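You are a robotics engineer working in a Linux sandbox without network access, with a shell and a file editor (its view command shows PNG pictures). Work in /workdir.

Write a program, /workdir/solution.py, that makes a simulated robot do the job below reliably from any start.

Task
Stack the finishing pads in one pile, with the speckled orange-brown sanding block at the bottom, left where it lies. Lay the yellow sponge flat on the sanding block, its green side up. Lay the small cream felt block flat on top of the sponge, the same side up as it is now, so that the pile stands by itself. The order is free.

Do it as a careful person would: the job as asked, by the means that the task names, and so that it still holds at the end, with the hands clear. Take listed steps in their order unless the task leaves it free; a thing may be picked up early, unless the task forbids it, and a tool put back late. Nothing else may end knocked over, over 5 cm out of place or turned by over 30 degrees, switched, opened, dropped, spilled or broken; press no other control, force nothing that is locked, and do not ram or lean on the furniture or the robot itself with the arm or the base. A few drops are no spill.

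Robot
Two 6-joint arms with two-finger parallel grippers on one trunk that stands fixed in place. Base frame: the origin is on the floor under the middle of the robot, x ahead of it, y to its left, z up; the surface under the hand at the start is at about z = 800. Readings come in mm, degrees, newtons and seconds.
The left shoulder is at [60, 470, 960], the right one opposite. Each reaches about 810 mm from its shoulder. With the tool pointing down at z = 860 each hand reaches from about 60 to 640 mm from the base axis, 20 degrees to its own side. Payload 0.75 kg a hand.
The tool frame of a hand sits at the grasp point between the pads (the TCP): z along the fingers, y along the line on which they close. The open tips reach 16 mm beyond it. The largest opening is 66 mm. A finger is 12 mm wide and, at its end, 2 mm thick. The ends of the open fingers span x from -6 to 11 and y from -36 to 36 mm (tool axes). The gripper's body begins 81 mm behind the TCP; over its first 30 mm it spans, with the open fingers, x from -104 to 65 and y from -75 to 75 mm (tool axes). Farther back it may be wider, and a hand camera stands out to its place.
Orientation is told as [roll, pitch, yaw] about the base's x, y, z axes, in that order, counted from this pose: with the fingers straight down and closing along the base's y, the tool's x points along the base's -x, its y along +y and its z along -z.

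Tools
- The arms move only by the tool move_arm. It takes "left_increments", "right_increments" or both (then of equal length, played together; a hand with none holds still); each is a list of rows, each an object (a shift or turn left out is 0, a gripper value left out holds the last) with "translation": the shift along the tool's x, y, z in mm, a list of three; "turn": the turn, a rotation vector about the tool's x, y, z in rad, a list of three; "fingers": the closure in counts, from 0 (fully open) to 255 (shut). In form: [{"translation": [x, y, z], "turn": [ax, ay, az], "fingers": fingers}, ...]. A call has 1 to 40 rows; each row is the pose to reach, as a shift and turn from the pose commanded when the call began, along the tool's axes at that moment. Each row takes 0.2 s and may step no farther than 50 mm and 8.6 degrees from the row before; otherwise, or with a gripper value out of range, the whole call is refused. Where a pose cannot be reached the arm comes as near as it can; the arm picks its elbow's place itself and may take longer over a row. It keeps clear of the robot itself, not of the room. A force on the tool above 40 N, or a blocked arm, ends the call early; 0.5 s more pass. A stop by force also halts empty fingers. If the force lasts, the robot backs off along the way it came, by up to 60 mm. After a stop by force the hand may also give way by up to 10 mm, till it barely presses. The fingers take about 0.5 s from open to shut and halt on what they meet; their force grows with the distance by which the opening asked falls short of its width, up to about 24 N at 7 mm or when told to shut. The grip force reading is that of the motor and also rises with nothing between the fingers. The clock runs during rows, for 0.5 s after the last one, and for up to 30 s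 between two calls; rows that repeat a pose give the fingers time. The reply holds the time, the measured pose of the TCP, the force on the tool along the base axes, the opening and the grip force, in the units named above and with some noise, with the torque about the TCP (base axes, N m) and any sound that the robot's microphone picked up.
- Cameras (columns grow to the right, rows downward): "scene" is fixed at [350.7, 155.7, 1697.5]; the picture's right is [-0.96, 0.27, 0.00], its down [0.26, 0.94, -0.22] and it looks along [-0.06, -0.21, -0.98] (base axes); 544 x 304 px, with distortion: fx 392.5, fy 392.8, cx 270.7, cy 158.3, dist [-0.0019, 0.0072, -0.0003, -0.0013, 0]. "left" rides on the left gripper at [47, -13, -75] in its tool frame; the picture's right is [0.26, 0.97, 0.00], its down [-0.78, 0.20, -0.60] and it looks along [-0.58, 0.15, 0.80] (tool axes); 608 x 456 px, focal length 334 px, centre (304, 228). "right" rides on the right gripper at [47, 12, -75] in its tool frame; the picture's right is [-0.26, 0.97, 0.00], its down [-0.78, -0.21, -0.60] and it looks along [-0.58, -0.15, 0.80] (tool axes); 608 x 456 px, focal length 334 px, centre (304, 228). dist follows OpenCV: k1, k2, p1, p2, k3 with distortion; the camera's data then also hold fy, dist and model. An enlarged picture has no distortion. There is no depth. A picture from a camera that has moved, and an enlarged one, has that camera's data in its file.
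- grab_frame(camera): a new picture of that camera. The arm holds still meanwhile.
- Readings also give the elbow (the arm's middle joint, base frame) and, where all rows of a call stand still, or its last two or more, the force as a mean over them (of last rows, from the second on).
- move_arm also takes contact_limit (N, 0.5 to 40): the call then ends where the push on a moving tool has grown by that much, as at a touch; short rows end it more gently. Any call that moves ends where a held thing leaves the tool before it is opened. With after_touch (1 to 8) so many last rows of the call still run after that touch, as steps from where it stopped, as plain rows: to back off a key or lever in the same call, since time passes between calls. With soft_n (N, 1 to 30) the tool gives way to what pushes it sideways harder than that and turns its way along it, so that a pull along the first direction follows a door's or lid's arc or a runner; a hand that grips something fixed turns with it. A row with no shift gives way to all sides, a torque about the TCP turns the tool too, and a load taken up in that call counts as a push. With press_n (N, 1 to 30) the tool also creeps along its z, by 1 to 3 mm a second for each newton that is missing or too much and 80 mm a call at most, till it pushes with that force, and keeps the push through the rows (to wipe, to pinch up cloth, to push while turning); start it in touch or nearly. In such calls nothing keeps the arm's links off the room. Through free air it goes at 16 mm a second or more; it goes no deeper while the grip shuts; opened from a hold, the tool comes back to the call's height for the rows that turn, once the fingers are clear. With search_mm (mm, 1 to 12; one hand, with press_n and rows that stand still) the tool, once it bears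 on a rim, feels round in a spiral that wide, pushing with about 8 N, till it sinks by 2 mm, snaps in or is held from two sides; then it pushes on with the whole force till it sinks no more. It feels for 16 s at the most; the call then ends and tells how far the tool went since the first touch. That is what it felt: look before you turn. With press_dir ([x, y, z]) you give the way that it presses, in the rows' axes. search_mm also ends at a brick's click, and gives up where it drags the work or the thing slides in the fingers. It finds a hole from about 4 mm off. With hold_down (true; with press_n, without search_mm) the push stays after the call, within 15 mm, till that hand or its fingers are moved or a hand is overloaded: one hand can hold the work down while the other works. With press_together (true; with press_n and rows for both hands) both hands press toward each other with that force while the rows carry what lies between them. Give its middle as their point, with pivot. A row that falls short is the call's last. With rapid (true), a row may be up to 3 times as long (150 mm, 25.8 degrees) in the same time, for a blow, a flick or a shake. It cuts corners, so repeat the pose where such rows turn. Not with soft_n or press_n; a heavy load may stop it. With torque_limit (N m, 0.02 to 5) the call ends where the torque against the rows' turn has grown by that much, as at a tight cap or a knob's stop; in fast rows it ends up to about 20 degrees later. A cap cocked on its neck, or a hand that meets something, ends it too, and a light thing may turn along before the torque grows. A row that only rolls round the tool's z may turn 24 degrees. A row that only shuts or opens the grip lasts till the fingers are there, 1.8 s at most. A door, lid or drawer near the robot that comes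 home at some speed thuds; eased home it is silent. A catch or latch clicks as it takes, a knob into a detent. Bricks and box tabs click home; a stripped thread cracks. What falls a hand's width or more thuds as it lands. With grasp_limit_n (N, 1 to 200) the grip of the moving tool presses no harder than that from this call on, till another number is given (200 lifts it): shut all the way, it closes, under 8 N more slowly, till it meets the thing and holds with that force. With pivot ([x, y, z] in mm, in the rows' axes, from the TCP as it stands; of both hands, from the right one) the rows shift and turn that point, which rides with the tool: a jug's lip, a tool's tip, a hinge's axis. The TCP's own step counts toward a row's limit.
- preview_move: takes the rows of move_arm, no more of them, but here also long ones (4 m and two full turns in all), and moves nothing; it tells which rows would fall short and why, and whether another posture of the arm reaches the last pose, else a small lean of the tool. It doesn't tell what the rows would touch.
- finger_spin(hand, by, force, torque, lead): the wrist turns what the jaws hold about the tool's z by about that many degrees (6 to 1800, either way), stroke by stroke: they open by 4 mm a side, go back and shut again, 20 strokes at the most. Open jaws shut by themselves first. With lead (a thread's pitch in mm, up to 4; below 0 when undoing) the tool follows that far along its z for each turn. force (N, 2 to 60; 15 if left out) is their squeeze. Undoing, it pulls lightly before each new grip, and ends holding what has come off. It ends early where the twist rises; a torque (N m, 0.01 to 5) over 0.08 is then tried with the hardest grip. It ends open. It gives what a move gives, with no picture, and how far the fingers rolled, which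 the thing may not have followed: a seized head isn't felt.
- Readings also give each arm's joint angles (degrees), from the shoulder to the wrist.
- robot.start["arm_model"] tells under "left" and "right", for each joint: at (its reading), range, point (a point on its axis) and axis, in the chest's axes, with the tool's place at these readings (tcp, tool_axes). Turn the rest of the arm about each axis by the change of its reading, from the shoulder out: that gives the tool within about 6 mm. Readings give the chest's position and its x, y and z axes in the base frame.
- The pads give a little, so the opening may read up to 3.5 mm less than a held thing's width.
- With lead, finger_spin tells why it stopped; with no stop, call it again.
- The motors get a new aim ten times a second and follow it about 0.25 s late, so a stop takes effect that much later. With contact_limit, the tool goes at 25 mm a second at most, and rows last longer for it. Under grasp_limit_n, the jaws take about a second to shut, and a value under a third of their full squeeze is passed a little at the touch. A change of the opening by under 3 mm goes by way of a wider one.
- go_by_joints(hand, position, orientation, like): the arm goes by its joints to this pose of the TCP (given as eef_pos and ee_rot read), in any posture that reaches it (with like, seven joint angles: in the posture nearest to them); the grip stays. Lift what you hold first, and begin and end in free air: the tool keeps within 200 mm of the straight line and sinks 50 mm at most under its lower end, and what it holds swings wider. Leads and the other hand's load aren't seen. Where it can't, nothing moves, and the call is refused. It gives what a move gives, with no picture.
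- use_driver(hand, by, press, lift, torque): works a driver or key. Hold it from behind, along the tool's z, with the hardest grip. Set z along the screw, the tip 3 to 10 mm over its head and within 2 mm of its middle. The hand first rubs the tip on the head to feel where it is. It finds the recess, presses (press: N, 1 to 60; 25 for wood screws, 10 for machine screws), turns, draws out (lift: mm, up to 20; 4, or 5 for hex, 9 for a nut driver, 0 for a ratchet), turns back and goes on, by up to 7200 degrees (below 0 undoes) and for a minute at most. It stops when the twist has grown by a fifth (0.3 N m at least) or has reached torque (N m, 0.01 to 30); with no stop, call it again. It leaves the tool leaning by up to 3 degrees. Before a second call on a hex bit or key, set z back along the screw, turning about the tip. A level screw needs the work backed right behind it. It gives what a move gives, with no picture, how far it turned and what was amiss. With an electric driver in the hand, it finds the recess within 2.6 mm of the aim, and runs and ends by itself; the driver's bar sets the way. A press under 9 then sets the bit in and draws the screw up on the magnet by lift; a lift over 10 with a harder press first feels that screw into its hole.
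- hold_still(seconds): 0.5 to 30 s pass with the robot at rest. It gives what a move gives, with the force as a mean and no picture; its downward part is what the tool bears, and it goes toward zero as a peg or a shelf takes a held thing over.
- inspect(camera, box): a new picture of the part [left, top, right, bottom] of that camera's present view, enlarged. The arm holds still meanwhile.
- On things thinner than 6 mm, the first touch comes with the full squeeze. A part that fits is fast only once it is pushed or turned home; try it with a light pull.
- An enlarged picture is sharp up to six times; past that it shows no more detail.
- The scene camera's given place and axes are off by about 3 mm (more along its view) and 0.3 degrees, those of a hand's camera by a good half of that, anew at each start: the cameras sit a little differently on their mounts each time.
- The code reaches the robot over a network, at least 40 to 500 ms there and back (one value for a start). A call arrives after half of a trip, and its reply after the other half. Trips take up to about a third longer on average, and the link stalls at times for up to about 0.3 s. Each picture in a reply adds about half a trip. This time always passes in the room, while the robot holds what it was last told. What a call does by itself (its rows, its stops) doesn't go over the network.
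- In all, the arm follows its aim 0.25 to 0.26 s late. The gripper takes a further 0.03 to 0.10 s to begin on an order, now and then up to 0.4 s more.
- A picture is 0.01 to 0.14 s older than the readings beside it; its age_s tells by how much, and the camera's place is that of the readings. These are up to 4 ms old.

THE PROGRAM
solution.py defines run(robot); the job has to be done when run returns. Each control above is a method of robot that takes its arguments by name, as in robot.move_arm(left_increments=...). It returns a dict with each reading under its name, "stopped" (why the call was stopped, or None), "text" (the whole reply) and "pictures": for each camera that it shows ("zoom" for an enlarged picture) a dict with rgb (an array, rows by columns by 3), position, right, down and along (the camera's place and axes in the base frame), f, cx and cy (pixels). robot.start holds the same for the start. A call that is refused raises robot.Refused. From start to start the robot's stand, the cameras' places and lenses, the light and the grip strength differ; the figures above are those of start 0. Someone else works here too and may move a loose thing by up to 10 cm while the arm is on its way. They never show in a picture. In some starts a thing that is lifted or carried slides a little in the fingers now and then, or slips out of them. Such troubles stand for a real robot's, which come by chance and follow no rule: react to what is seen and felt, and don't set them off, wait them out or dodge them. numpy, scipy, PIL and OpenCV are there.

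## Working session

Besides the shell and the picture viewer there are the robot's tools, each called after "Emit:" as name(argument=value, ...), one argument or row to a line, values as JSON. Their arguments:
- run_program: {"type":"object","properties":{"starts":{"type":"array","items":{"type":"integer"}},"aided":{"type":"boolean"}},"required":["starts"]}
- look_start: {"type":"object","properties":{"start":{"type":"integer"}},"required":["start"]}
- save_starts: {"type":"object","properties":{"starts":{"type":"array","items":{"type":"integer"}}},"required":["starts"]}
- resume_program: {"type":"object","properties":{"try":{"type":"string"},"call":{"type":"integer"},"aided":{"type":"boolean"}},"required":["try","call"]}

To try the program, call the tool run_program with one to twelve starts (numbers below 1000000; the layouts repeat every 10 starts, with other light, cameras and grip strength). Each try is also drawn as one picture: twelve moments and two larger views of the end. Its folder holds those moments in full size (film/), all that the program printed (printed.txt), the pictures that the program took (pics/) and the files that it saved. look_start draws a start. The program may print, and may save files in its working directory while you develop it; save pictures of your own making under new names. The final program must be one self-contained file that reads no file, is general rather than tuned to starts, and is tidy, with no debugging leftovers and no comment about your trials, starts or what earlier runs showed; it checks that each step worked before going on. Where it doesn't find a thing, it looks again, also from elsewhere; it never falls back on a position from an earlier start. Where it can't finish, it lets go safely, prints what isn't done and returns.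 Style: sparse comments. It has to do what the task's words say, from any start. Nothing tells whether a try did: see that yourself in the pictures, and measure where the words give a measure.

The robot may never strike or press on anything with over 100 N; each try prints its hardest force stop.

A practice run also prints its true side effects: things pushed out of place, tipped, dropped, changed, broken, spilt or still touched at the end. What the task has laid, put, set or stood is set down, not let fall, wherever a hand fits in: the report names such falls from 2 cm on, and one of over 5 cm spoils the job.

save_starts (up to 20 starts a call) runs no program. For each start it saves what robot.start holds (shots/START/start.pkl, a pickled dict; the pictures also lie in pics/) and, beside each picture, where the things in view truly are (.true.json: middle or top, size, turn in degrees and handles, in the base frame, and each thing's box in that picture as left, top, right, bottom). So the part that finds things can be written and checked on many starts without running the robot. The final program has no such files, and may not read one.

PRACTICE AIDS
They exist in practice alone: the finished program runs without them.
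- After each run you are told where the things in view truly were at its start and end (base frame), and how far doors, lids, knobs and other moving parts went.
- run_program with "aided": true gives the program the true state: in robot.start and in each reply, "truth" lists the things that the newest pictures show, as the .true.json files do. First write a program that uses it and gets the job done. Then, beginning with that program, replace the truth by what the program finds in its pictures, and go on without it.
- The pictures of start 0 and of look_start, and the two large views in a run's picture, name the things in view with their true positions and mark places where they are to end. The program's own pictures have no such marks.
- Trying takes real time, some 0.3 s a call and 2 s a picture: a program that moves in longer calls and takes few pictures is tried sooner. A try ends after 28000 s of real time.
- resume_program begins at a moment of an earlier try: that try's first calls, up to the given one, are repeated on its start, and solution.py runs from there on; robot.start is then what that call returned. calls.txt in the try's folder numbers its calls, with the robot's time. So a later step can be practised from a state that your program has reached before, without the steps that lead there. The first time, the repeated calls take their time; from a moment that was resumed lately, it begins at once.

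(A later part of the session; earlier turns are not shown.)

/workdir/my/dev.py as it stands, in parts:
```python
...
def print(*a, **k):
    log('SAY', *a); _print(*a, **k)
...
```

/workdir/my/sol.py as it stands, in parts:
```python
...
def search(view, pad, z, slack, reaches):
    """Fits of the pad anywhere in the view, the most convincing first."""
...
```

Emit:
run_program(
  starts=[0,1,3,4,5,8,9,11],
  aided=true,
)

```text
start 0: the program ran to its end; ended at 145 s after 90 calls; force stops 0; side effects: none; picture: runs/041_start0/film.png
truly, at the start (base frame, mm): sponge middle [435.0, -180.0, 816.0]; sanding block middle [435.0, 0.0, 815.0], turned -90.0 degrees; hard felt polishing block middle [435.0, 180.0, 811.0], turned -90.0 degrees; left long clamp screw handle middle [651.0, 232.0, 852.0], turned to 0.0 degrees (shut -3888.0, open 216.0); right long clamp screw handle middle [656.0, -77.0, 852.0], turned to -0.0 degrees (shut -3024.0, open 1080.0); left long clamp clutch tab middle [689.0, 267.0, 853.0], turned to -0.0 degrees (shut 0.0, open 9.0); pine scrap middle [590.0, -280.0, 809.0], turned -20.0 degrees; battery pack middle [525.0, -406.0, 826.0], turned -90.0 degrees; left long clamp sliding jaw middle [704.0, 284.0, 853.0], slid to 876.5 (shut 68.0, open 1000.0)
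truly, at the end (base frame, mm): sponge middle [436.0, 2.0, 846.0]; sanding block middle [435.0, 0.0, 815.0], turned -90.0 degrees; hard felt polishing block middle [437.0, 0.0, 873.0], turned -90.0 degrees; battery pack middle [525.0, -406.0, 826.0], turned -90.0 degrees; pine scrap middle [590.0, -280.0, 809.0], turned -20.0 degrees; driver trigger middle [624.0, -422.0, 826.0], slid to -0.0 (shut 0.0, open 8.0); cordless driver middle [618.0, -410.0, 826.0], turned -90.0 degrees; left long clamp screw handle middle [651.0, 232.0, 852.0], turned to 0.0 degrees (shut -3888.0, open 216.0); pine block with screws middle [555.0, -650.0, 819.0], turned -90.0 degrees; driver chuck middle [665.0, -491.0, 826.0], turned to 0.0 degrees (shut 0.0, open 360.0)
truly, parts that move: left long clamp screw handle turns from -3888 (shut) to 216 (open) degrees: 0 at the start, 0 to 0 on the way, 0 at the end; right long clamp screw handle turns from -3024 (shut) to 1080 (open) degrees: -0 at the start, -0 to -0 on the way, -0 at the end; left long clamp clutch tab turns from 0 (shut) to 9 (open) degrees: -0 at the start, -0 to -0 on the way, -0 at the end; left long clamp sliding jaw slides from 68 (shut) to 1000 (open) mm: 876.5 at the start, 876.5 to 876.5 on the way, 876.5 at the end; driver trigger slides from 0 (shut) to 8 (open) mm: -0 at the start, -0 to -0 on the way, -0 at the end; driver chuck turns from 0 (shut) to 360 (open) degrees: 0 at the start, 0 to 0 on the way, 0 at the end; right long clamp clutch tab turns from 0 (shut) to 9 (open) degrees: -0 at the start, -0 to -0 on the way, -0 at the end; right long clamp sliding jaw slides from 68 (shut) to 1000 (open) mm: 871.4 at the start, 871.4 to 871.4 on the way, 871.4 at the end
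fault drop sponge 0.86
Trying again: injected drop.
The pile stands.

start 1: the program ran to its end; ended at 196 s after 115 calls; force stops 0; side effects: none; picture: runs/041_start1/film.png
truly, at the start (base frame, mm): sponge middle [485.0, -230.0, 816.0]; sanding block middle [485.0, -50.0, 815.0], turned -90.0 degrees; hard felt polishing block middle [485.0, 130.0, 811.0], turned -90.0 degrees; battery pack middle [575.0, -456.0, 826.0], turned -90.0 degrees; pine scrap middle [640.0, -330.0, 809.0], turned -20.0 degrees; left long clamp screw handle middle [701.0, 182.0, 852.0], turned to 0.0 degrees (shut -3888.0, open 216.0); right long clamp screw handle middle [706.0, -127.0, 852.0], turned to -0.0 degrees (shut -3024.0, open 1080.0); left long clamp clutch tab middle [739.0, 217.0, 853.0], turned to -0.0 degrees (shut 0.0, open 9.0)
truly, at the end (base frame, mm): sponge middle [486.0, -50.0, 846.0]; sanding block middle [485.0, -50.0, 815.0], turned -90.0 degrees; hard felt polishing block middle [489.0, -48.0, 873.0], turned -82.0 degrees; battery pack middle [575.0, -456.0, 826.0], turned -90.0 degrees; pine scrap middle [640.0, -330.0, 809.0], turned -20.0 degrees
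truly, parts that move: left long clamp screw handle turns from -3888 (shut) to 216 (open) degrees: 0 at the start, 0 to 0 on the way, 0 at the end; right long clamp screw handle turns from -3024 (shut) to 1080 (open) degrees: -0 at the start, -0 to -0 on the way, -0 at the end; left long clamp clutch tab turns from 0 (shut) to 9 (open) degrees: -0 at the start, -0 to -0 on the way, -0 at the end; driver trigger slides from 0 (shut) to 8 (open) mm: -0 at the start, -0 to -0 on the way, -0 at the end; right long clamp clutch tab turns from 0 (shut) to 9 (open) degrees: -0 at the start, -0 to -0 on the way, -0 at the end; right long clamp sliding jaw slides from 68 (shut) to 1000 (open) mm: 871.4 at the start, 871.4 to 871.4 on the way, 871.4 at the end; right long clamp swivel pad slides from -21 (shut) to 8 (open) mm: -0 at the start, -0 to -0 on the way, -0 at the end; left long clamp sliding jaw slides from 68 (shut) to 1000 (open) mm: 876.5 at the start, 876.5 to 876.5 on the way, 876.5 at the end
fault drop sponge 0.62
Trying again: injected drop.
The pile stands.

start 3: the program ran to its end; ended at 183 s after 92 calls; force stops 0; side effects: none; picture: runs/041_start3/film.png
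truly, at the start (base frame, mm): sponge middle [435.0, -180.0, 816.0]; sanding block middle [435.0, 0.0, 815.0], turned -90.0 degrees; hard felt polishing block middle [435.0, 180.0, 811.0], turned -90.0 degrees; left long clamp screw handle middle [651.0, 232.0, 852.0], turned to 0.0 degrees (shut -3888.0, open 216.0); pine scrap middle [590.0, -280.0, 809.0], turned -20.0 degrees; battery pack middle [525.0, -406.0, 826.0], turned -90.0 degrees; right long clamp screw handle middle [656.0, -77.0, 852.0], turned to -0.0 degrees (shut -3024.0, open 1080.0); left long clamp clutch tab middle [689.0, 267.0, 853.0], turned to -0.0 degrees (shut 0.0, open 9.0); right long clamp clutch tab middle [700.0, -127.0, 853.0], turned to -0.0 degrees (shut 0.0, open 9.0); left long clamp sliding jaw middle [704.0, 284.0, 853.0], slid to 876.5 (shut 68.0, open 1000.0); right long clamp sliding jaw middle [715.0, -142.0, 853.0], slid to 871.4 (shut 68.0, open 1000.0)
truly, at the end (base frame, mm): sponge middle [436.0, -1.0, 846.0]; sanding block middle [435.0, 0.0, 815.0], turned -90.0 degrees; hard felt polishing block middle [435.0, 0.0, 873.0], turned -90.0 degrees; battery pack middle [525.0, -406.0, 826.0], turned -90.0 degrees; pine scrap middle [590.0, -280.0, 809.0], turned -20.0 degrees; driver trigger middle [624.0, -422.0, 826.0], slid to -0.0 (shut 0.0, open 8.0); cordless driver middle [618.0, -410.0, 826.0], turned -90.0 degrees; pine block with screws middle [555.0, -650.0, 819.0], turned -90.0 degrees; driver chuck middle [665.0, -491.0, 826.0], turned to 0.0 degrees (shut 0.0, open 360.0)
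truly, parts that move: left long clamp screw handle turns from -3888 (shut) to 216 (open) degrees: 0 at the start, 0 to 0 on the way, 0 at the end; right long clamp screw handle turns from -3024 (shut) to 1080 (open) degrees: -0 at the start, -0 to -0 on the way, -0 at the end; left long clamp clutch tab turns from 0 (shut) to 9 (open) degrees: -0 at the start, -0 to -0 on the way, -0 at the end; right long clamp clutch tab turns from 0 (shut) to 9 (open) degrees: -0 at the start, -0 to -0 on the way, -0 at the end; left long clamp sliding jaw slides from 68 (shut) to 1000 (open) mm: 876.5 at the start, 876.5 to 876.5 on the way, 876.5 at the end; right long clamp sliding jaw slides from 68 (shut) to 1000 (open) mm: 871.4 at the start, 871.4 to 871.4 on the way, 871.4 at the end; driver trigger slides from 0 (shut) to 8 (open) mm: -0 at the start, -0 to -0 on the way, -0 at the end; driver chuck turns from 0 (shut) to 360 (open) degrees: 0 at the start, 0 to 0 on the way, 0 at the end
fault move felt block (0, 95, 0)
Trying again: the felt block has been moved.
The pile stands.

start 4: the program ran to its end; ended at 629 s after 305 calls; force stops 0; side effects: none; picture: runs/041_start4/film.png
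truly, at the start (base frame, mm): sponge middle [485.0, -230.0, 816.0]; sanding block middle [485.0, -50.0, 815.0], turned -90.0 degrees; hard felt polishing block middle [485.0, 130.0, 811.0], turned -90.0 degrees; battery pack middle [575.0, -456.0, 826.0], turned -90.0 degrees; pine scrap middle [640.0, -330.0, 809.0], turned -20.0 degrees; cordless driver middle [668.0, -460.0, 826.0], turned -90.0 degrees; driver trigger middle [675.0, -472.0, 826.0], slid to -0.0 (shut 0.0, open 8.0); left long clamp screw handle middle [701.0, 182.0, 852.0], turned to 0.0 degrees (shut -3888.0, open 216.0); right long clamp screw handle middle [706.0, -127.0, 852.0], turned to -0.0 degrees (shut -3024.0, open 1080.0); right long clamp clutch tab middle [750.0, -177.0, 853.0], turned to -0.0 degrees (shut 0.0, open 9.0); brass screw middle [605.0, -640.0, 850.0], turned to 0.0 degrees (shut -1800.0, open 2520.0); right long clamp sliding jaw middle [765.0, -191.0, 853.0], slid to 871.4 (shut 68.0, open 1000.0); driver chuck middle [715.0, -540.0, 826.0], turned to 0.0 degrees (shut 0.0, open 360.0); left long clamp clutch tab middle [739.0, 217.0, 853.0], turned to -0.0 degrees (shut 0.0, open 9.0)
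truly, at the end (base frame, mm): sponge middle [425.0, -238.0, 816.0]; sanding block middle [488.0, -49.0, 815.0], turned -92.0 degrees; hard felt polishing block middle [479.0, -75.0, 841.0], turned -118.0 degrees; pine scrap middle [640.0, -330.0, 809.0], turned -20.0 degrees
truly, parts that move: driver trigger slides from 0 (shut) to 8 (open) mm: -0 at the start, -0 to -0 on the way, -0 at the end; left long clamp screw handle turns from -3888 (shut) to 216 (open) degrees: 0 at the start, 0 to 0 on the way, -0 at the end; right long clamp screw handle turns from -3024 (shut) to 1080 (open) degrees: -0 at the start, -0 to -0 on the way, 0 at the end; right long clamp clutch tab turns from 0 (shut) to 9 (open) degrees: -0 at the start, -0 to -0 on the way, -0 at the end; brass screw turns from -1800 (shut) to 2520 (open) degrees: 0 at the start, 0 to 0 on the way, 0 at the end; right long clamp sliding jaw slides from 68 (shut) to 1000 (open) mm: 871.4 at the start, 871.4 to 871.4 on the way, 871.4 at the end; driver chuck turns from 0 (shut) to 360 (open) degrees: 0 at the start, 0 to 0 on the way, 0 at the end; left long clamp clutch tab turns from 0 (shut) to 9 (open) degrees: -0 at the start, -0 to -0 on the way, -0 at the end
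fault move felt block (-30, 40, 80)
Trying again: the felt block has been moved.
Trying again: the felt block has been moved.
Trying again: the felt block does not lie in the pile.
Trying again: the sponge is not under the fingers.
Trying again: the sponge is not under the fingers.
Trying again: the sanding block is not in sight.
Trying again: the sanding block is not in sight.
Trying again: the sanding block is not in sight.
Trying again: the sanding block is not in sight.
Not done: the sponge is not known to lie on the sanding block.
Not done: the felt block is not known to lie on the sponge.

start 5: the program ran to its end; ended at 160 s after 91 calls; force stops 0; side effects: none; picture: runs/041_start5/film.png
truly, at the start (base frame, mm): sponge middle [435.0, -230.0, 816.0]; sanding block middle [435.0, -50.0, 815.0], turned -90.0 degrees; hard felt polishing block middle [435.0, 130.0, 811.0], turned -90.0 degrees; battery pack middle [525.0, -456.0, 826.0], turned -90.0 degrees; pine scrap middle [590.0, -330.0, 809.0], turned -20.0 degrees; left long clamp screw handle middle [651.0, 182.0, 852.0], turned to 0.0 degrees (shut -3888.0, open 216.0); right long clamp screw handle middle [656.0, -127.0, 852.0], turned to -0.0 degrees (shut -3024.0, open 1080.0); cordless driver middle [618.0, -460.0, 826.0], turned -90.0 degrees; driver trigger middle [625.0, -472.0, 826.0], slid to -0.0 (shut 0.0, open 8.0); right long clamp clutch tab middle [700.0, -177.0, 853.0], turned to -0.0 degrees (shut 0.0, open 9.0); left long clamp clutch tab middle [689.0, 217.0, 853.0], turned to -0.0 degrees (shut 0.0, open 9.0); right long clamp sliding jaw middle [715.0, -191.0, 853.0], slid to 871.4 (shut 68.0, open 1000.0); left long clamp sliding jaw middle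 [704.0, 234.0, 853.0], slid to 876.5 (shut 68.0, open 1000.0); left long clamp swivel pad middle [758.0, 176.0, 852.0], slid to 0.0 (shut -27.0, open 2.0); driver chuck middle [665.0, -540.0, 826.0], turned to 0.0 degrees (shut 0.0, open 360.0)
truly, at the end (base frame, mm): sponge middle [436.0, -49.0, 846.0]; sanding block middle [435.0, -50.0, 815.0], turned -90.0 degrees; hard felt polishing block middle [437.0, -47.0, 873.0], turned -91.0 degrees; battery pack middle [525.0, -456.0, 826.0], turned -90.0 degrees; pine scrap middle [590.0, -330.0, 809.0], turned -20.0 degrees; driver trigger middle [625.0, -472.0, 826.0], slid to -0.0 (shut 0.0, open 8.0); cordless driver middle [618.0, -460.0, 826.0], turned -90.0 degrees; left long clamp screw handle middle [651.0, 182.0, 852.0], turned to 0.0 degrees (shut -3888.0, open 216.0)
truly, parts that move: left long clamp screw handle turns from -3888 (shut) to 216 (open) degrees: 0 at the start, 0 to 0 on the way, 0 at the end; right long clamp screw handle turns from -3024 (shut) to 1080 (open) degrees: -0 at the start, -0 to -0 on the way, -0 at the end; driver trigger slides from 0 (shut) to 8 (open) mm: -0 at the start, -0 to -0 on the way, -0 at the end; right long clamp clutch tab turns from 0 (shut) to 9 (open) degrees: -0 at the start, -0 to -0 on the way, -0 at the end; left long clamp clutch tab turns from 0 (shut) to 9 (open) degrees: -0 at the start, -0 to -0 on the way, -0 at the end; right long clamp sliding jaw slides from 68 (shut) to 1000 (open) mm: 871.4 at the start, 871.4 to 871.4 on the way, 871.4 at the end; left long clamp sliding jaw slides from 68 (shut) to 1000 (open) mm: 876.5 at the start, 876.5 to 876.5 on the way, 876.5 at the end; left long clamp swivel pad slides from -27 (shut) to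 2 (open) mm: 0 at the start, 0 to 0 on the way, 0 at the end
fault move sponge (40, -60, 40)
Trying again: the sponge has been moved.
The pile stands.

start 8: the program ran to its end; ended at 140 s after 87 calls; force stops 0; side effects: none; picture: runs/041_start8/film.png
truly, at the start (base frame, mm): sponge middle [435.0, -230.0, 816.0]; sanding block middle [435.0, -50.0, 815.0], turned -90.0 degrees; hard felt polishing block middle [435.0, 130.0, 811.0], turned -90.0 degrees; pine scrap middle [590.0, -330.0, 809.0], turned -20.0 degrees; battery pack middle [525.0, -456.0, 826.0], turned -90.0 degrees; right long clamp screw handle middle [656.0, -127.0, 852.0], turned to -0.0 degrees (shut -3024.0, open 1080.0); left long clamp screw handle middle [651.0, 182.0, 852.0], turned to 0.0 degrees (shut -3888.0, open 216.0); right long clamp clutch tab middle [700.0, -177.0, 853.0], turned to -0.0 degrees (shut 0.0, open 9.0); cordless driver middle [618.0, -460.0, 826.0], turned -90.0 degrees; right long clamp sliding jaw middle [715.0, -191.0, 853.0], slid to 871.4 (shut 68.0, open 1000.0); left long clamp clutch tab middle [689.0, 217.0, 853.0], turned to -0.0 degrees (shut 0.0, open 9.0); left long clamp sliding jaw middle [704.0, 234.0, 853.0], slid to 876.5 (shut 68.0, open 1000.0); right long clamp swivel pad middle [762.0, -135.0, 852.0], slid to -0.0 (shut -21.0, open 8.0); near cross clamp sliding jaw middle [779.0, -228.0, 837.0], slid to 458.2 (shut 68.0, open 1000.0); near cross clamp clutch tab middle [795.0, -243.0, 837.0], turned to -0.0 degrees (shut 0.0, open 9.0); left long clamp swivel pad middle [758.0, 176.0, 852.0], slid to 0.0 (shut -27.0, open 2.0)
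truly, at the end (base frame, mm): sponge middle [436.0, -51.0, 846.0]; sanding block middle [435.0, -50.0, 815.0], turned -90.0 degrees; hard felt polishing block middle [436.0, -52.0, 873.0], turned -91.0 degrees; battery pack middle [525.0, -456.0, 826.0], turned -90.0 degrees; pine scrap middle [590.0, -330.0, 809.0], turned -20.0 degrees; cordless driver middle [618.0, -460.0, 826.0], turned -90.0 degrees; left long clamp screw handle middle [651.0, 182.0, 852.0], turned to 0.0 degrees (shut -3888.0, open 216.0)
truly, parts that move: right long clamp screw handle turns from -3024 (shut) to 1080 (open) degrees: -0 at the start, -0 to -0 on the way, -0 at the end; left long clamp screw handle turns from -3888 (shut) to 216 (open) degrees: 0 at the start, 0 to 0 on the way, 0 at the end; right long clamp clutch tab turns from 0 (shut) to 9 (open) degrees: -0 at the start, -0 to -0 on the way, -0 at the end; right long clamp sliding jaw slides from 68 (shut) to 1000 (open) mm: 871.4 at the start, 871.4 to 871.4 on the way, 871.4 at the end; left long clamp clutch tab turns from 0 (shut) to 9 (open) degrees: -0 at the start, -0 to -0 on the way, -0 at the end; left long clamp sliding jaw slides from 68 (shut) to 1000 (open) mm: 876.5 at the start, 876.5 to 876.5 on the way, 876.5 at the end; right long clamp swivel pad slides from -21 (shut) to 8 (open) mm: -0 at the start, -0 to -0 on the way, -0 at the end; near cross clamp sliding jaw slides from 68 (shut) to 1000 (open) mm: 458.2 at the start, 458.2 to 458.2 on the way, 458.2 at the end
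fault stop felt block 0
Trying again: stopped in row 8 (left hand): the force on the tool changed by as much as was asked; the commanded pose now lies on the row's line, as far along as the tool got.
The pile stands.

start 9: the program ran to its end; ended at 193 s after 115 calls; force stops 0; side effects: none; picture: runs/041_start9/film.png
truly, at the start (base frame, mm): sponge middle [435.0, -180.0, 816.0]; sanding block middle [435.0, 0.0, 815.0], turned -90.0 degrees; hard felt polishing block middle [435.0, 180.0, 811.0], turned -90.0 degrees; battery pack middle [525.0, -406.0, 826.0], turned -90.0 degrees; pine scrap middle [590.0, -280.0, 809.0], turned -20.0 degrees; right long clamp screw handle middle [656.0, -77.0, 852.0], turned to -0.0 degrees (shut -3024.0, open 1080.0); cordless driver middle [618.0, -410.0, 826.0], turned -90.0 degrees; driver trigger middle [624.0, -422.0, 826.0], slid to -0.0 (shut 0.0, open 8.0); right long clamp clutch tab middle [700.0, -127.0, 853.0], turned to -0.0 degrees (shut 0.0, open 9.0); right long clamp sliding jaw middle [715.0, -142.0, 853.0], slid to 871.4 (shut 68.0, open 1000.0)
truly, at the end (base frame, mm): sponge middle [437.0, 1.0, 846.0]; sanding block middle [435.0, 0.0, 815.0], turned -90.0 degrees; hard felt polishing block middle [437.0, 2.0, 873.0], turned -91.0 degrees; battery pack middle [525.0, -406.0, 826.0], turned -90.0 degrees; pine scrap middle [590.0, -280.0, 809.0], turned -20.0 degrees; driver trigger middle [624.0, -422.0, 826.0], slid to -0.0 (shut 0.0, open 8.0); cordless driver middle [618.0, -410.0, 826.0], turned -90.0 degrees; pine block with screws middle [555.0, -650.0, 819.0], turned -90.0 degrees
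truly, parts that move: right long clamp screw handle turns from -3024 (shut) to 1080 (open) degrees: -0 at the start, -0 to -0 on the way, -0 at the end; driver trigger slides from 0 (shut) to 8 (open) mm: -0 at the start, -0 to -0 on the way, -0 at the end; right long clamp clutch tab turns from 0 (shut) to 9 (open) degrees: -0 at the start, -0 to -0 on the way, -0 at the end; right long clamp sliding jaw slides from 68 (shut) to 1000 (open) mm: 871.4 at the start, 871.4 to 871.4 on the way, 871.4 at the end; left long clamp screw handle turns from -3888 (shut) to 216 (open) degrees: 0 at the start, 0 to 0 on the way, 0 at the end; left long clamp clutch tab turns from 0 (shut) to 9 (open) degrees: -0 at the start, -0 to -0 on the way, -0 at the end; right long clamp swivel pad slides from -21 (shut) to 8 (open) mm: -0 at the start, -0 to -0 on the way, -0 at the end; left long clamp sliding jaw slides from 68 (shut) to 1000 (open) mm: 876.5 at the start, 876.5 to 876.5 on the way, 876.5 at the end
fault drop sponge 0.5
Trying again: injected drop.
The pile stands.

start 11: the program ran to its end; ended at 168 s after 90 calls; force stops 0; side effects: none; picture: runs/041_start11/film.png
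truly, at the start (base frame, mm): sponge middle [485.0, -230.0, 816.0]; sanding block middle [485.0, -50.0, 815.0], turned -90.0 degrees; hard felt polishing block middle [485.0, 130.0, 811.0], turned -90.0 degrees; left long clamp screw handle middle [701.0, 182.0, 852.0], turned to 0.0 degrees (shut -3888.0, open 216.0); battery pack middle [575.0, -456.0, 826.0], turned -90.0 degrees; right long clamp screw handle middle [706.0, -127.0, 852.0], turned to -0.0 degrees (shut -3024.0, open 1080.0); pine scrap middle [640.0, -330.0, 809.0], turned -20.0 degrees; left long clamp clutch tab middle [739.0, 217.0, 853.0], turned to -0.0 degrees (shut 0.0, open 9.0)
truly, at the end (base frame, mm): sponge middle [486.0, -50.0, 846.0]; sanding block middle [485.0, -50.0, 815.0], turned -90.0 degrees; hard felt polishing block middle [486.0, -51.0, 873.0], turned -82.0 degrees; battery pack middle [575.0, -456.0, 826.0], turned -90.0 degrees; pine scrap middle [640.0, -330.0, 809.0], turned -20.0 degrees
truly, parts that move: left long clamp screw handle turns from -3888 (shut) to 216 (open) degrees: 0 at the start, 0 to 0 on the way, 0 at the end; right long clamp screw handle turns from -3024 (shut) to 1080 (open) degrees: -0 at the start, -0 to -0 on the way, -0 at the end; left long clamp clutch tab turns from 0 (shut) to 9 (open) degrees: -0 at the start, -0 to -0 on the way, -0 at the end; driver trigger slides from 0 (shut) to 8 (open) mm: -0 at the start, -0 to -0 on the way, -0 at the end; right long clamp clutch tab turns from 0 (shut) to 9 (open) degrees: -0 at the start, -0 to -0 on the way, -0 at the end; right long clamp sliding jaw slides from 68 (shut) to 1000 (open) mm: 871.4 at the start, 871.4 to 871.4 on the way, 871.4 at the end; right long clamp swivel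 pad slides from -21 (shut) to 8 (open) mm: -0 at the start, -0 to -0 on the way, -0 at the end; near cross clamp sliding jaw slides from 68 (shut) to 1000 (open) mm: 458.2 at the start, 458.2 to 458.2 on the way, 458.2 at the end
fault move sponge (-50, 40, -50)
Trying again: the sponge has been moved.
The pile stands.
```

```bash
cd /workdir; grep -vE "search +cream m0" runs/041_start4/out.txt | awk '$1>=52 && $1<=190' | grep -E "plan|SAY|truth|PILE|STOP|miss|INJ|aim|check_pile|twist|track" | cut -c1-175 | head -120
```

```text
 52  91.5 INJECT moved
 54  98.8 plan left 38 14 [485. -50. 873.] yaw -74 stretch 566
 56 103.3    twist [-1.2  6.7 -4.6] shift [ 0.5 -0.  -1.5] 1.00
 58 105.2    twist [-1.3  5.6 -5.2] shift [ 0.5 -0.  -1.5] 1.00
 60 107.9    twist [ 1.6  3.9 -3. ] shift [ 0.5 -0.  -1.5] 1.00
 60 107.9 SAY Trying again: the felt block has been moved.
 65 121.7 check_pile green m1.00 s0.94 c1.00 at [491. -52. 847.] d [-1.8 -5.9  1.1] [-0.2  0.6 -0.7] err [ 5. -2.  1.]
 65 121.7 check_pile cork  m1.00 s0.24 c0.00 at [490. -54. 816.] d [0.1 0.  0. ] [-0.   0.   0.1] err [ 5. -4.  1.]
 65 121.7 check_pile cork  m1.00 s0.24 c0.00 at [490. -54. 816.] d [-2.4  1.3  0. ] [-0.   0.   0.5] err [ 5. -4.  1.]
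 65 121.7 PILE green [ 1.3  2.4 31. ] tilt 0.0 true [ 1.  0. 31.]
 65 121.7 plan left 25 0 [429. 238. 811.] yaw 0 stretch 383
 69 139.1    twist [-3.5  0.4 -5.4] shift [ 0.5 -0.  -1.5] 1.00
 71 140.8    twist [-3.4 -1.5 -6.2] shift [ 0.5 -0.  -1.5] 1.00
 77 148.1       truth hard f [454.0, 168.0, 811.0] 170.0 0 []
 79 151.0       truth hard f [455.0, 165.0, 835.0] 170.0 0 []
 79 151.0    miss left move [ 1.4 -1.6  1.6] [-0.1  0.1 -0. ] stretch 441
 80 151.0 track    cream m0.83 s0.80 c0.91 at [457. 154. 838.] d [-0.8 -0.1 -1.2] [-0.  -0.5  0.5] err [  2. -11.   3.]
 81 154.2       truth hard f [426.0, 248.0, 886.0] -178.0 2 []
 82 157.5       truth hard f [426.0, 250.0, 820.0] -177.0 1 []
 83 157.5 track    cream m0.86 s0.81 c0.96 at [429. 238. 823.] d [-0.1 -0.1  0.2] [ 0.  -0.7  0.5] err [  3. -12.   3.]
 84 159.4       truth hard f [428.0, 249.0, 813.0] -178.0 2 []
 85 160.6       truth hard f [428.0, 249.0, 811.0] -178.0 0 []
 93 186.1 check_pile green m0.99 s0.93 c1.00 at [491. -52. 847.] d [-1.6 -5.7  1.3] [-0.2  0.5 -0.6] err [ 5. -2.  1.]
 93 186.1 check_pile cork  m1.00 s0.24 c0.00 at [490. -54. 816.] d [ 0.  -0.1  0. ] [-0.  0.  0.] err [ 5. -4.  1.]
 93 186.1 check_pile cork  m1.00 s0.24 c0.00 at [490. -54. 816.] d [-2.4  1.2  0. ] [-0.   0.   0.5] err [ 5. -4.  1.]
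 93 186.1 PILE green [ 1.2  2.3 31. ] tilt 0.0 true [ 1.  0. 31.]
 93 186.1 plan left 38 14 [485. -50. 873.] yaw -90 stretch 566
 96 194.5    twist [-1.   4.9 -5.1] shift [ 0.5 -0.  -1.5] 1.00
 98 196.4    twist [-1.1  5.2 -5.1] shift [ 0.5 -0.  -1.5] 1.00
100 201.3    twist [ 3.1  2.1 -2.2] shift [ 0.5 -0.  -1.5] 1.00
100 201.3 SAY Trying again: the felt block has been moved.
105 216.1 check_pile green m1.00 s0.92 c1.00 at [491. -52. 847.] d [-1.9 -5.8  1.1] [-0.2  0.5 -0.6] err [ 5. -2.  1.]
105 216.1 check_pile cork  m1.00 s0.24 c0.00 at [489. -55. 816.] d [-0.   0.2  0. ] [-0.  0. -0.] err [ 4. -5.  1.]
105 216.1 check_pile cork  m1.00 s0.24 c0.00 at [489. -55. 816.] d [-2.4  1.4  0. ] [-0.   0.   0.5] err [ 4. -5.  1.]
105 216.1 PILE green [ 1.4  2.4 31. ] tilt 0.0 true [ 1.  0. 31.]
105 216.1 plan left 38 14 [485. -50. 873.] yaw -74 stretch 565
108 224.3    twist [-0.9  6.2 -3.8] shift [ 0.5 -0.  -1.5] 1.00
110 226.2    twist [-1.3  5.2 -5.1] shift [ 0.5 -0.  -1.5] 1.00
112 231.1    twist [ 1.3  2.6 -3.6] shift [ 0.5 -0.  -1.5] 1.00
114 232.9    twist [ 7.   2.  -0.2] shift [ 0.5 -0.  -1.5] 1.00
117 237.3    miss left approach [ 5.8 -6.6 20.6] [ 1.1 -2.1  1. ] stretch 562
119 240.2    miss left move [ 6.2 -5.8 17. ] [ 0.9 -2.8  1. ] stretch 561
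120 241.6       truth hard f [427.0, 245.0, 811.0] 179.0 0 []
122 244.7       truth hard f [425.0, 250.0, 825.0] 179.0 1 []
122 244.7    miss left move [-1.1  4.6 -8.5] [-0.4  1.1 -0.5] stretch 562
123 244.7 track    cream m0.93 s0.78 c0.91 at [426. 251. 819.] d [ 1.9 -1.2 -0.7] [ 0.2 -1.  -1.9] err [ 1.  1. -6.]
124 251.4       truth hard f [467.0, -57.0, 878.0] -75.0 6 []
124 251.4    miss left move [ 1.   3.7 -9.6] [-0.2 -1.1 -0.2] stretch 567
125 251.4 track    cream m0.98 s0.77 c0.94 at [466. -63. 873.] d [-0.1  0.1  0.2] [-0.1  0.4 -0. ] err [-1. -6. -5.]
125 251.4 aim      green m0.87 s0.32 c1.00 at [487. -56. 837.] d [0.3 4.4 1.6] [0.  0.1 1. ] err [ 1. -6. -9.]
126 253.5       truth sponge [493.0, -52.0, 846.0]   [859, 859, 833, 859]
126 253.5       truth hard f [490.0, -46.0, 882.0] -74.0 5 []
126 253.5    miss left move [ 0.3  2.3 -3.5] [-0.  -0.5 -0.2] stretch 571
127 253.5 track    cream m0.98 s0.77 c0.93 at [489. -53. 877.] d [-0.1 -0.   0.1] [-0.  -0.2 -0.1] err [-1. -7. -5.]
128 255.4       truth sponge [500.0, -75.0, 847.0]   [858, 859, 836, 834]
128 255.4       truth hard f [490.0, -50.0, 876.0] -74.0 5 []
128 255.4    miss left move [-1.  -1.5 -1.7] [ 0.2 -0.3  0.1] stretch 571
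129 256.8       truth sponge [508.0, -95.0, 846.0]   [859, 833, 859, 859]
129 256.8       truth hard f [489.0, -38.0, 864.0] -76.0 50 []
133 261.7 check_pile cream m0.78 s1.00 c0.99 at [486. -50. 853.] d [  0.1   0.8 -19.6] [ 0.6  2.4 -1.6] err [ -3. -12. -11.]
133 261.7 check_pile green m0.23 s0.59 c0.67 at [499. -65. 826.] d [-15.3 -14.2   0.6] [-0.1  0.7 10.2] err [ -9.  30. -20.]
133 261.7 check_pile green m0.24 s0.60 c0.67 at [499. -66. 826.] d [20.2  8.8  0.5] [ 0.1 -0.4 -4.6] err [ -9.  29. -20.]
136 269.7 check_pile cream m0.48 s0.86 c0.59 at [497. -71. 883.] d [23.8  6.2  9.9] [ 1.8  0.9 -3.9] err [  8. -33.  19.]
136 269.7 SAY Trying again: the felt block does not lie in the pile.
138 273.4 plan right 33 2 [ 429. -242.  816.] yaw 90 stretch 411
142 284.4 plan right 28 0 [ 484. -242.  816.] yaw 90 stretch 468
144 287.8    twist [ 1.2 -1.5 -2.3] shift [-1.6  0.4  0.2] 1.00
146 290.8    twist [ 3.1 -1.7 -0.7] shift [-1.6  0.4  0.2] 1.00
149 297.5       truth sandin [487.0, -49.0, 815.0] -91.0 0 []
149 297.5       truth hard f [492.0, -37.0, 864.0] -81.0 50 []
150 297.5 SAY Trying again: the sponge is not under the fingers.
153 304.5 plan right 28 0 [ 429. -242.  816.] yaw 90 stretch 409
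157 315.5 plan right 28 0 [ 484. -242.  816.] yaw 90 stretch 458
159 319.1    twist [ 7.4 -0.8  0.6] shift [-1.6  0.4  0.2] 1.00
161 322.1    twist [ 6.6 -1.3 -0.7] shift [-1.6  0.4  0.2] 1.00
165 328.9 SAY Trying again: the sponge is not under the fingers.
166 331.6    miss right park [0.6 0.5 2.1] [ 0.   0.  -0.2] stretch 570
168 335.9 plan right 28 0 [ 429. -242.  816.] yaw 90 stretch 400
170 343.8    twist [ 1.6 -0.7 -1.9] shift [-1.6  0.4  0.2] 1.00
172 346.7    twist [ 1.6 -1.  -2. ] shift [-1.6  0.4  0.2] 1.00
177 355.4       truth hard f [495.0, -38.0, 864.0] -82.0 50 []
178 356.9       truth sponge [510.0, -96.0, 846.0]   [859, 834, 859, 859]
178 356.9       truth hard f [501.0, -37.0, 864.0] -84.0 49 []
180 359.7       truth sponge [509.0, -97.0, 868.0]   [880, 856, 856, 880]
180 359.7       truth hard f [499.0, -28.0, 867.0] -85.0 67 []
181 359.7 track    green m0.95 s0.40 c1.00 at [513. -99. 870.] d [-1.3  1.1 -0.7] [-0.1 -0.1 -1. ] err [ 4. -2.  2.]
182 363.4       truth sponge [425.0, -240.0, 861.0]   [848, 849, 873, 872]
182 363.4       truth hard f [479.0, -75.0, 841.0] -118.0 0 []
183 365.7       truth sponge [423.0, -240.0, 825.0]   [813, 814, 812, 836]
184 365.7 track    green m0.98 s0.40 c1.00 at [ 428. -242.  827.] d [0.1 0.1 0. ] [ 0.  -0.1 -0.3] err [ 5. -2.  2.]
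185 367.5       truth sponge [425.0, -239.0, 820.0]   [807, 808, 807, 831]
186 370.2       truth sponge [425.0, -238.0, 816.0]   [829, 829, 817, 829]
```

View /workdir/runs/041_start4/film.png

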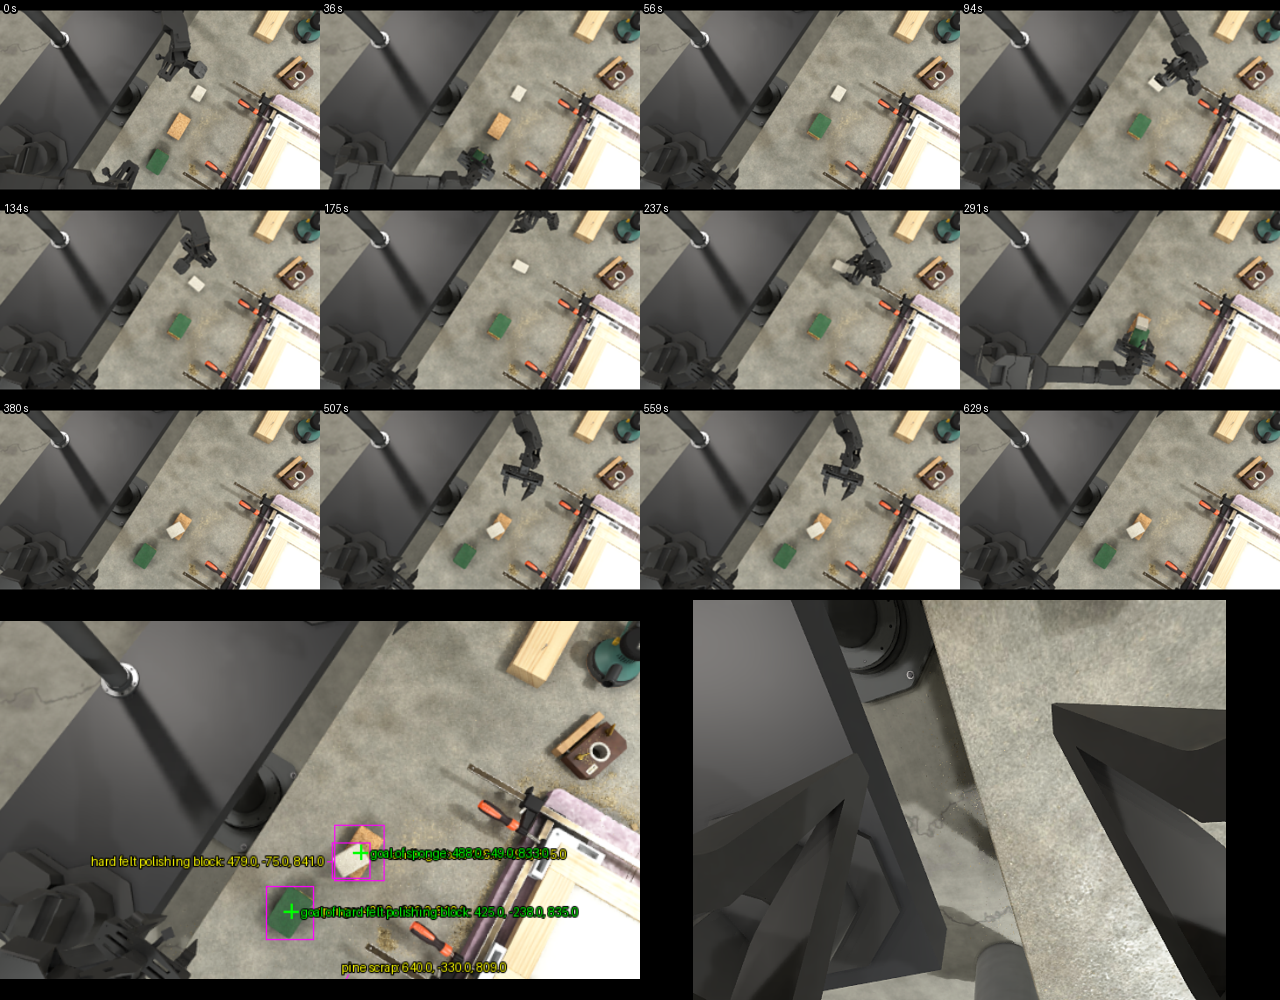

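```bash
cd /workdir; awk '($1>=86 && $1<=100) || ($1>=187 && $1<=222)' runs/041_start4/out.txt | grep -vE "check_pile|miss" | cut -c1-150 | head -60; python3 - <<'E'
import glob,re,numpy as np
rows=[]
for f in sorted(glob.glob('/workdir/runs/0[1-4]*/out.txt')):
    if f.split('/')[-2][:3]<'016': continue
    for l in open(f):
        m=re.search(r'miss (\w+) (\w+) \[(.*?)\] \[(.*?)\] stretch (\d+)',l)
        if m:
            d=np.array(m[3].split(),float)
            rows.append((round(float(np.linalg.norm(d)),1),f.split('/')[-2],l.split()[0],m[2],m[5]))
rows=[r for r in rows if int(r[4])<595]
print(len(rows)); print(sorted(rows)[::-1][:30])
E
```

```text
 91 178.9 search   cream m1.00 s1.00 c1.00 at [426. 248. 811.] d [-1.8  2.6 -0. ] [-0.  -0.   1.8] err [-2. -1. -0.]
 91 178.9 search   cream m0.76 s1.00 c0.73 at [ 690. -175.  811.] d [-0.5  0.3 -0. ] [-0. -0.  3.] err [ 262. -424.   -0.]
 91 178.9 search   green m1.00 s1.00 c1.00 at [484. -51. 846.] d [ 1.3 -0.8 -0. ] [ 0.   0.  -0.4] err [-2. -1. -0.]
 93 186.1 PILE green [ 1.2  2.3 31. ] tilt 0.0 true [ 1.  0. 31.]
 93 186.1 plan left 38 14 [485. -50. 873.] yaw -90 stretch 566
 96 194.5 find_near green m1.00 s1.00 c1.00 at [476. -43. 832.] d [ -7.   -8.4 -14.3] [-2.4  6.5 -0.2] err [-10.   7. -14.]
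 96 194.5    twist [-1.   4.9 -5.1] shift [ 0.5 -0.  -1.5] 1.00
 98 196.4 find_near green m1.00 s0.80 c1.00 at [482. -56. 836.] d [-1.2  0.2  2.9] [0.1 0.3 0. ] err [ -4.  -6. -10.]
 98 196.4    twist [-1.1  5.2 -5.1] shift [ 0.5 -0.  -1.5] 1.00
100 201.3 find_near cream m0.24 s1.00 c0.79 at [421. 242. 805.] d [ 7.9 -4.6 -5.9] [-1.   1.5 -4.6] err [-7. -7. -6.]
100 201.3 find_near cream m0.33 s1.00 c0.85 at [423. 253. 817.] d [  5.9 -15.5   0.3] [-6.6 -1.4 -2.2] err [-5.  4.  6.]
100 201.3 find_near cream m0.29 s1.00 c0.90 at [423. 249. 848.] d [ 15.4 -11.2  24.8] [  2.5 -21.3  -0.5] err [-5. -0. 37.]
100 201.3 find_near cream m0.34 s1.00 c0.91 at [423. 253. 835.] d [ 5.6 -7.5 20.9] [-10.  -30.7   7.9] err [-5.  4. 24.]
100 201.3 find_near cream m0.15 s1.00 c0.79 at [422. 246. 811.] d [  6.3  -4.9 -10.6] [ -7.3  16.3 -14.5] err [-6. -3.  0.]
100 201.3 search   cream m1.00 s1.00 c1.00 at [421. 270. 806.] d [ 1.  -0.1 -4.6] [5.3 2.8 1.4] err [-7. 21. -5.]
100 201.3 search   cream m0.53 s0.99 c1.00 at [293. 317. 808.] d [ 2.8  4.9 -2.8] [-5.9 -0.6 -4.8] err [-135.   68.   -3.]
100 201.3 search   cream m0.28 s0.76 c0.98 at [350. 155. 815.] d [ 0.5 -0.8  4.5] [ 8.1 16.3  6.9] err [-78. -94.   4.]
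100 201.3    twist [ 3.1  2.1 -2.2] shift [ 0.5 -0.  -1.5] 1.00
100 201.3 SAY Trying again: the felt block has been moved.
191 379.4 search   cream m1.00 s1.00 c1.00 at [479. -75. 811.] d [ 3.  -1.6  0. ] [ 0.  -0.   1.8] err [  0.   0. -30.]
191 379.4 search   cream m0.77 s1.00 c0.73 at [ 689. -175.  811.] d [-0.6  0.3 -0. ] [-0.  -0.   3.1] err [ 210. -100.  -30.]
191 379.4 search   green m1.00 s1.00 c1.00 at [ 422. -242.  816.] d [-1.2  1.6 -0. ] [-0.  -0.  -1.5] err [-3. -4. -0.]
197 392.9 find_near cork  m0.74 s1.00 c0.49 at [484. -56. 811.] d [-14.9  -0.1  -3.5] [ 0.6 -1.2 -2.5] err [-4. -7. -4.]
197 392.9 find_near cork  m0.74 s1.00 c0.50 at [483. -56. 812.] d [-10.    0.1 -15.7] [  2.7 -19.7  -2.2] err [-5. -7. -3.]
197 392.9 find_near cork  m0.74 s1.00 c0.49 at [484. -56. 812.] d [-17.9  -0.4  -5.7] [-1.7 17.2 -2.1] err [-4. -7. -3.]
197 392.9 find_near cork  m0.70 s1.00 c0.53 at [483. -56. 814.] d [-14.3  -3.4  -7.9] [ 1.2  3.7 -5.7] err [-5. -7. -1.]
197 392.9 find_near cork  m0.72 s1.00 c0.48 at [485. -56. 810.] d [-14.9   4.1 -12.9] [10.8 -2.8 -2.9] err [-3. -7. -5.]
197 392.9 search   cork  m0.74 s1.00 c0.49 at [484. -56. 811.] d [-4.4 -0.1 -3.6] [ 0.5 -1.3 -2.5] err [-4. -7. -4.]
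199 395.8 find_near cork  m0.40 s1.00 c0.50 at [509. -34. 807.] d [-2.8  5.7 -8.4] [-1.4  0.3 17.3] err [21. 15. -8.]
199 395.8 find_near cork  m0.39 s1.00 c0.62 at [507. -33. 809.] d [  3.9   5.3 -13.1] [ 0.4 -0.2 20.2] err [19. 16. -6.]
199 395.8 find_near cork  m0.39 s0.99 c0.46 at [508. -33. 810.] d [ -6.4   4.6 -11.6] [-2.5  9.2 16.3] err [20. 16. -5.]
199 395.8 find_near cork  m0.37 s1.00 c0.51 at [509. -33. 811.] d [ -2.9  -0.6 -13.2] [-0.4  0.2 17.8] err [21. 16. -4.]
199 395.8 find_near cork  m0.41 s0.95 c0.49 at [510. -29. 817.] d [-2.9  3.5 -5.3] [ -1.  -11.6  11.3] err [22. 20.  2.]
199 395.8 search   cork  m0.47 s0.86 c0.53 at [462. -31. 809.] d [-1.1 10.5 -5.8] [ 0.9 -1.4  7.2] err [-26.  18.  -6.]
199 395.8 search   cork  m0.77 s1.00 c0.51 at [485. -55. 811.] d [-7.   2.4 -3.8] [ 0.4 -1.4 -2.6] err [-3. -6. -4.]
203 406.0 find_near cork  m0.33 s1.00 c0.56 at [484.   2. 813.] d [ 5.1 -4.5 -2.4] [-0.6  0.3 -2.8] err [-4. 51. -2.]
203 406.0 find_near cork  m0.34 s1.00 c0.49 at [484.   2. 807.] d [  9.8  -4.5 -13.3] [ 2.3 -6.4 -3.6] err [-4. 51. -8.]
203 406.0 find_near cork  m0.35 s1.00 c0.66 at [484.  -0. 818.] d [ 0.9 -4.1 -5.4] [-2.2  8.1 -1.8] err [-4. 49.  3.]
203 406.0 find_near cork  m0.31 s1.00 c0.53 at [484.  -1. 814.] d [ 1.8 -8.  -6.7] [ 1.1 -0.7 -2.8] err [-4. 48. -1.]
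203 406.0 find_near cork  m0.34 s1.00 c0.53 at [485.   4. 814.] d [  7.4  -0.9 -10.8] [-5.4 -1.  -3.5] err [-3. 53. -1.]
205 408.8 find_near cork  m0.07 s1.00 c0.22 at [453.  15. 816.] d [-2.1 -6.7  1.2] [-0.4  1.4  6.7] err [-35.  64.   1.]
205 408.8 find_near cork  m0.08 s1.00 c0.31 at [455.  12. 825.] d [-1.2 -9.7  2.2] [-0.6  2.7  7.5] err [-33.  61.  10.]
205 408.8 find_near cork  m0.09 s0.99 c0.20 at [456.  23. 822.] d [-0.2  1.5 -0.6] [-0.1  2.9  1.7] err [-32.  72.   7.]
205 408.8 find_near cork  m0.08 s1.00 c0.33 at [454.  15. 823.] d [-1.7 -6.1  3.2] [-1.   1.5  5.4] err [-34.  64.   8.]
205 408.8 find_near cork  m0.08 s1.00 c0.17 at [450.  17. 824.] d [-5.4 -4.5 -0.6] [-0.1  0.2  4.8] err [-38.  66.   9.]
205 408.8 search   cork  m0.91 s0.67 c0.65 at [479. -54. 815.] d [-9.4  1.5 -0.2] [-0.3  0.1 -3.4] err [-9. -5. -0.]
205 408.8 search   cork  m0.50 s0.79 c0.57 at [504. -36. 806.] d [-1.   4.6 -9.1] [-1.7  0.2 16.4] err [16. 13. -9.]
212 425.1 SAY Trying again: the sanding block is not in sight.
214 429.6 search   cream m1.00 s1.00 c1.00 at [479. -75. 811.] d [ 3.1 -1.6  0. ] [ 0.  -0.   1.7] err [  0.   0. -30.]
214 429.6 search   cream m0.77 s1.00 c0.73 at [ 689. -175.  811.] d [-0.6  0.4 -0. ] [-0.  -0.   3.2] err [ 210. -100.  -30.]
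214 429.6 search   green m1.00 s1.00 c1.00 at [ 422. -242.  816.] d [-1.1  1.7 -0. ] [-0.  -0.  -1.5] err [-3. -4. -0.]
220 443.4 find_near cork  m0.74 s1.00 c0.49 at [483. -56. 812.] d [-18.3  -3.3  -3.3] [ 0.  -1.4 -2.5] err [-5. -7. -3.]
220 443.4 find_near cork  m0.74 s1.00 c0.51 at [483. -56. 812.] d [-13.4  -2.6 -16.4] [  8.  -17.3  -1.9] err [-5. -7. -3.]
220 443.4 find_near cork  m0.74 s1.00 c0.48 at [484. -56. 812.] d [-21.   -3.5  -4.3] [-2.1 17.2 -2.1] err [-4. -7. -3.]
220 443.4 find_near cork  m0.70 s1.00 c0.53 at [483. -56. 814.] d [-17.8  -6.3  -6.6] [ 0.6  4.  -5.9] err [-5. -7. -1.]
220 443.4 find_near cork  m0.71 s1.00 c0.48 at [485. -56. 810.] d [-18.2   1.  -13.9] [10.8 -3.1 -2.9] err [-3. -7. -5.]
220 443.4 search   cork  m0.74 s1.00 c0.49 at [483. -56. 812.] d [-4.3  0.2 -3.4] [-0.1 -1.4 -2.5] err [-5. -7. -3.]
222 446.3 find_near cork  m0.40 s1.00 c0.50 at [508. -35. 804.] d [ -2.7   6.6 -10.9] [-1.4  0.8 17.3] err [ 20.  14. -11.]
222 446.3 find_near cork  m0.38 s1.00 c0.62 at [507. -33. 810.] d [  3.3   5.2 -12.7] [ 0.5 -0.6 20.2] err [19. 16. -5.]
222 446.3 find_near cork  m0.38 s1.00 c0.46 at [508. -33. 810.] d [ -6.6   4.7 -11.7] [-2.5  9.4 16.3] err [20. 16. -5.]
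1062
[(1143.8, '017_start5', '63', 'travel', '536'), (1143.5, '017_start5', '74', 'travel', '556'), (1103.4, '017_start5', '67', 'travel', '513'), (1061.0, '017_start5', '113', 'travel', '441'), (1045.0, '017_start5', '135', 'travel', '407'), (1042.9, '017_start5', '124', 'travel', '415'), (1039.8, '017_start5', '146', 'travel', '396'), (1035.8, '017_start5', '88', 'travel', '469'), (1028.9, '017_start5', '92', 'travel', '461'), (1027.8, '017_start5', '139', 'travel', '402'), (1027.8, '017_start5', '128', 'travel', '414'), (1024.1, '017_start5', '150', 'travel', '394'), (1019.2, '017_start5', '117', 'travel', '440'), (990.4, '017_start5', '78', 'travel', '532'), (976.7, '017_start5', '102', 'travel', '454'), (935.0, '017_start5', '98', 'travel', '459'), (913.2, '017_start5', '42', 'travel', '510'), (848.6, '017_start5', '59', 'travel', '547'), (816.7, '017_start5', '33', 'travel', '466'), (802.9, '017_start5', '83', 'travel', '522'), (781.1, '017_start5', '95', 'travel', '460'), (765.1, '017_start5', '131', 'travel', '410'), (759.8, '017_start5', '142', 'travel', '397'), (756.0, '017_start5', '153', 'travel', '391'), (749.6, '017_start5', '120', 'travel', '419'), (731.0, '017_start5', '108', 'travel', '448'), (730.1, '017_start5', '70', 'travel', '480'), (724.0, '017_start5', '36', 'travel', '528'), (679.0, '017_start5', '48', 'travel', '422'), (454.9, '017_start5', '39', 'travel', '479')]
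```

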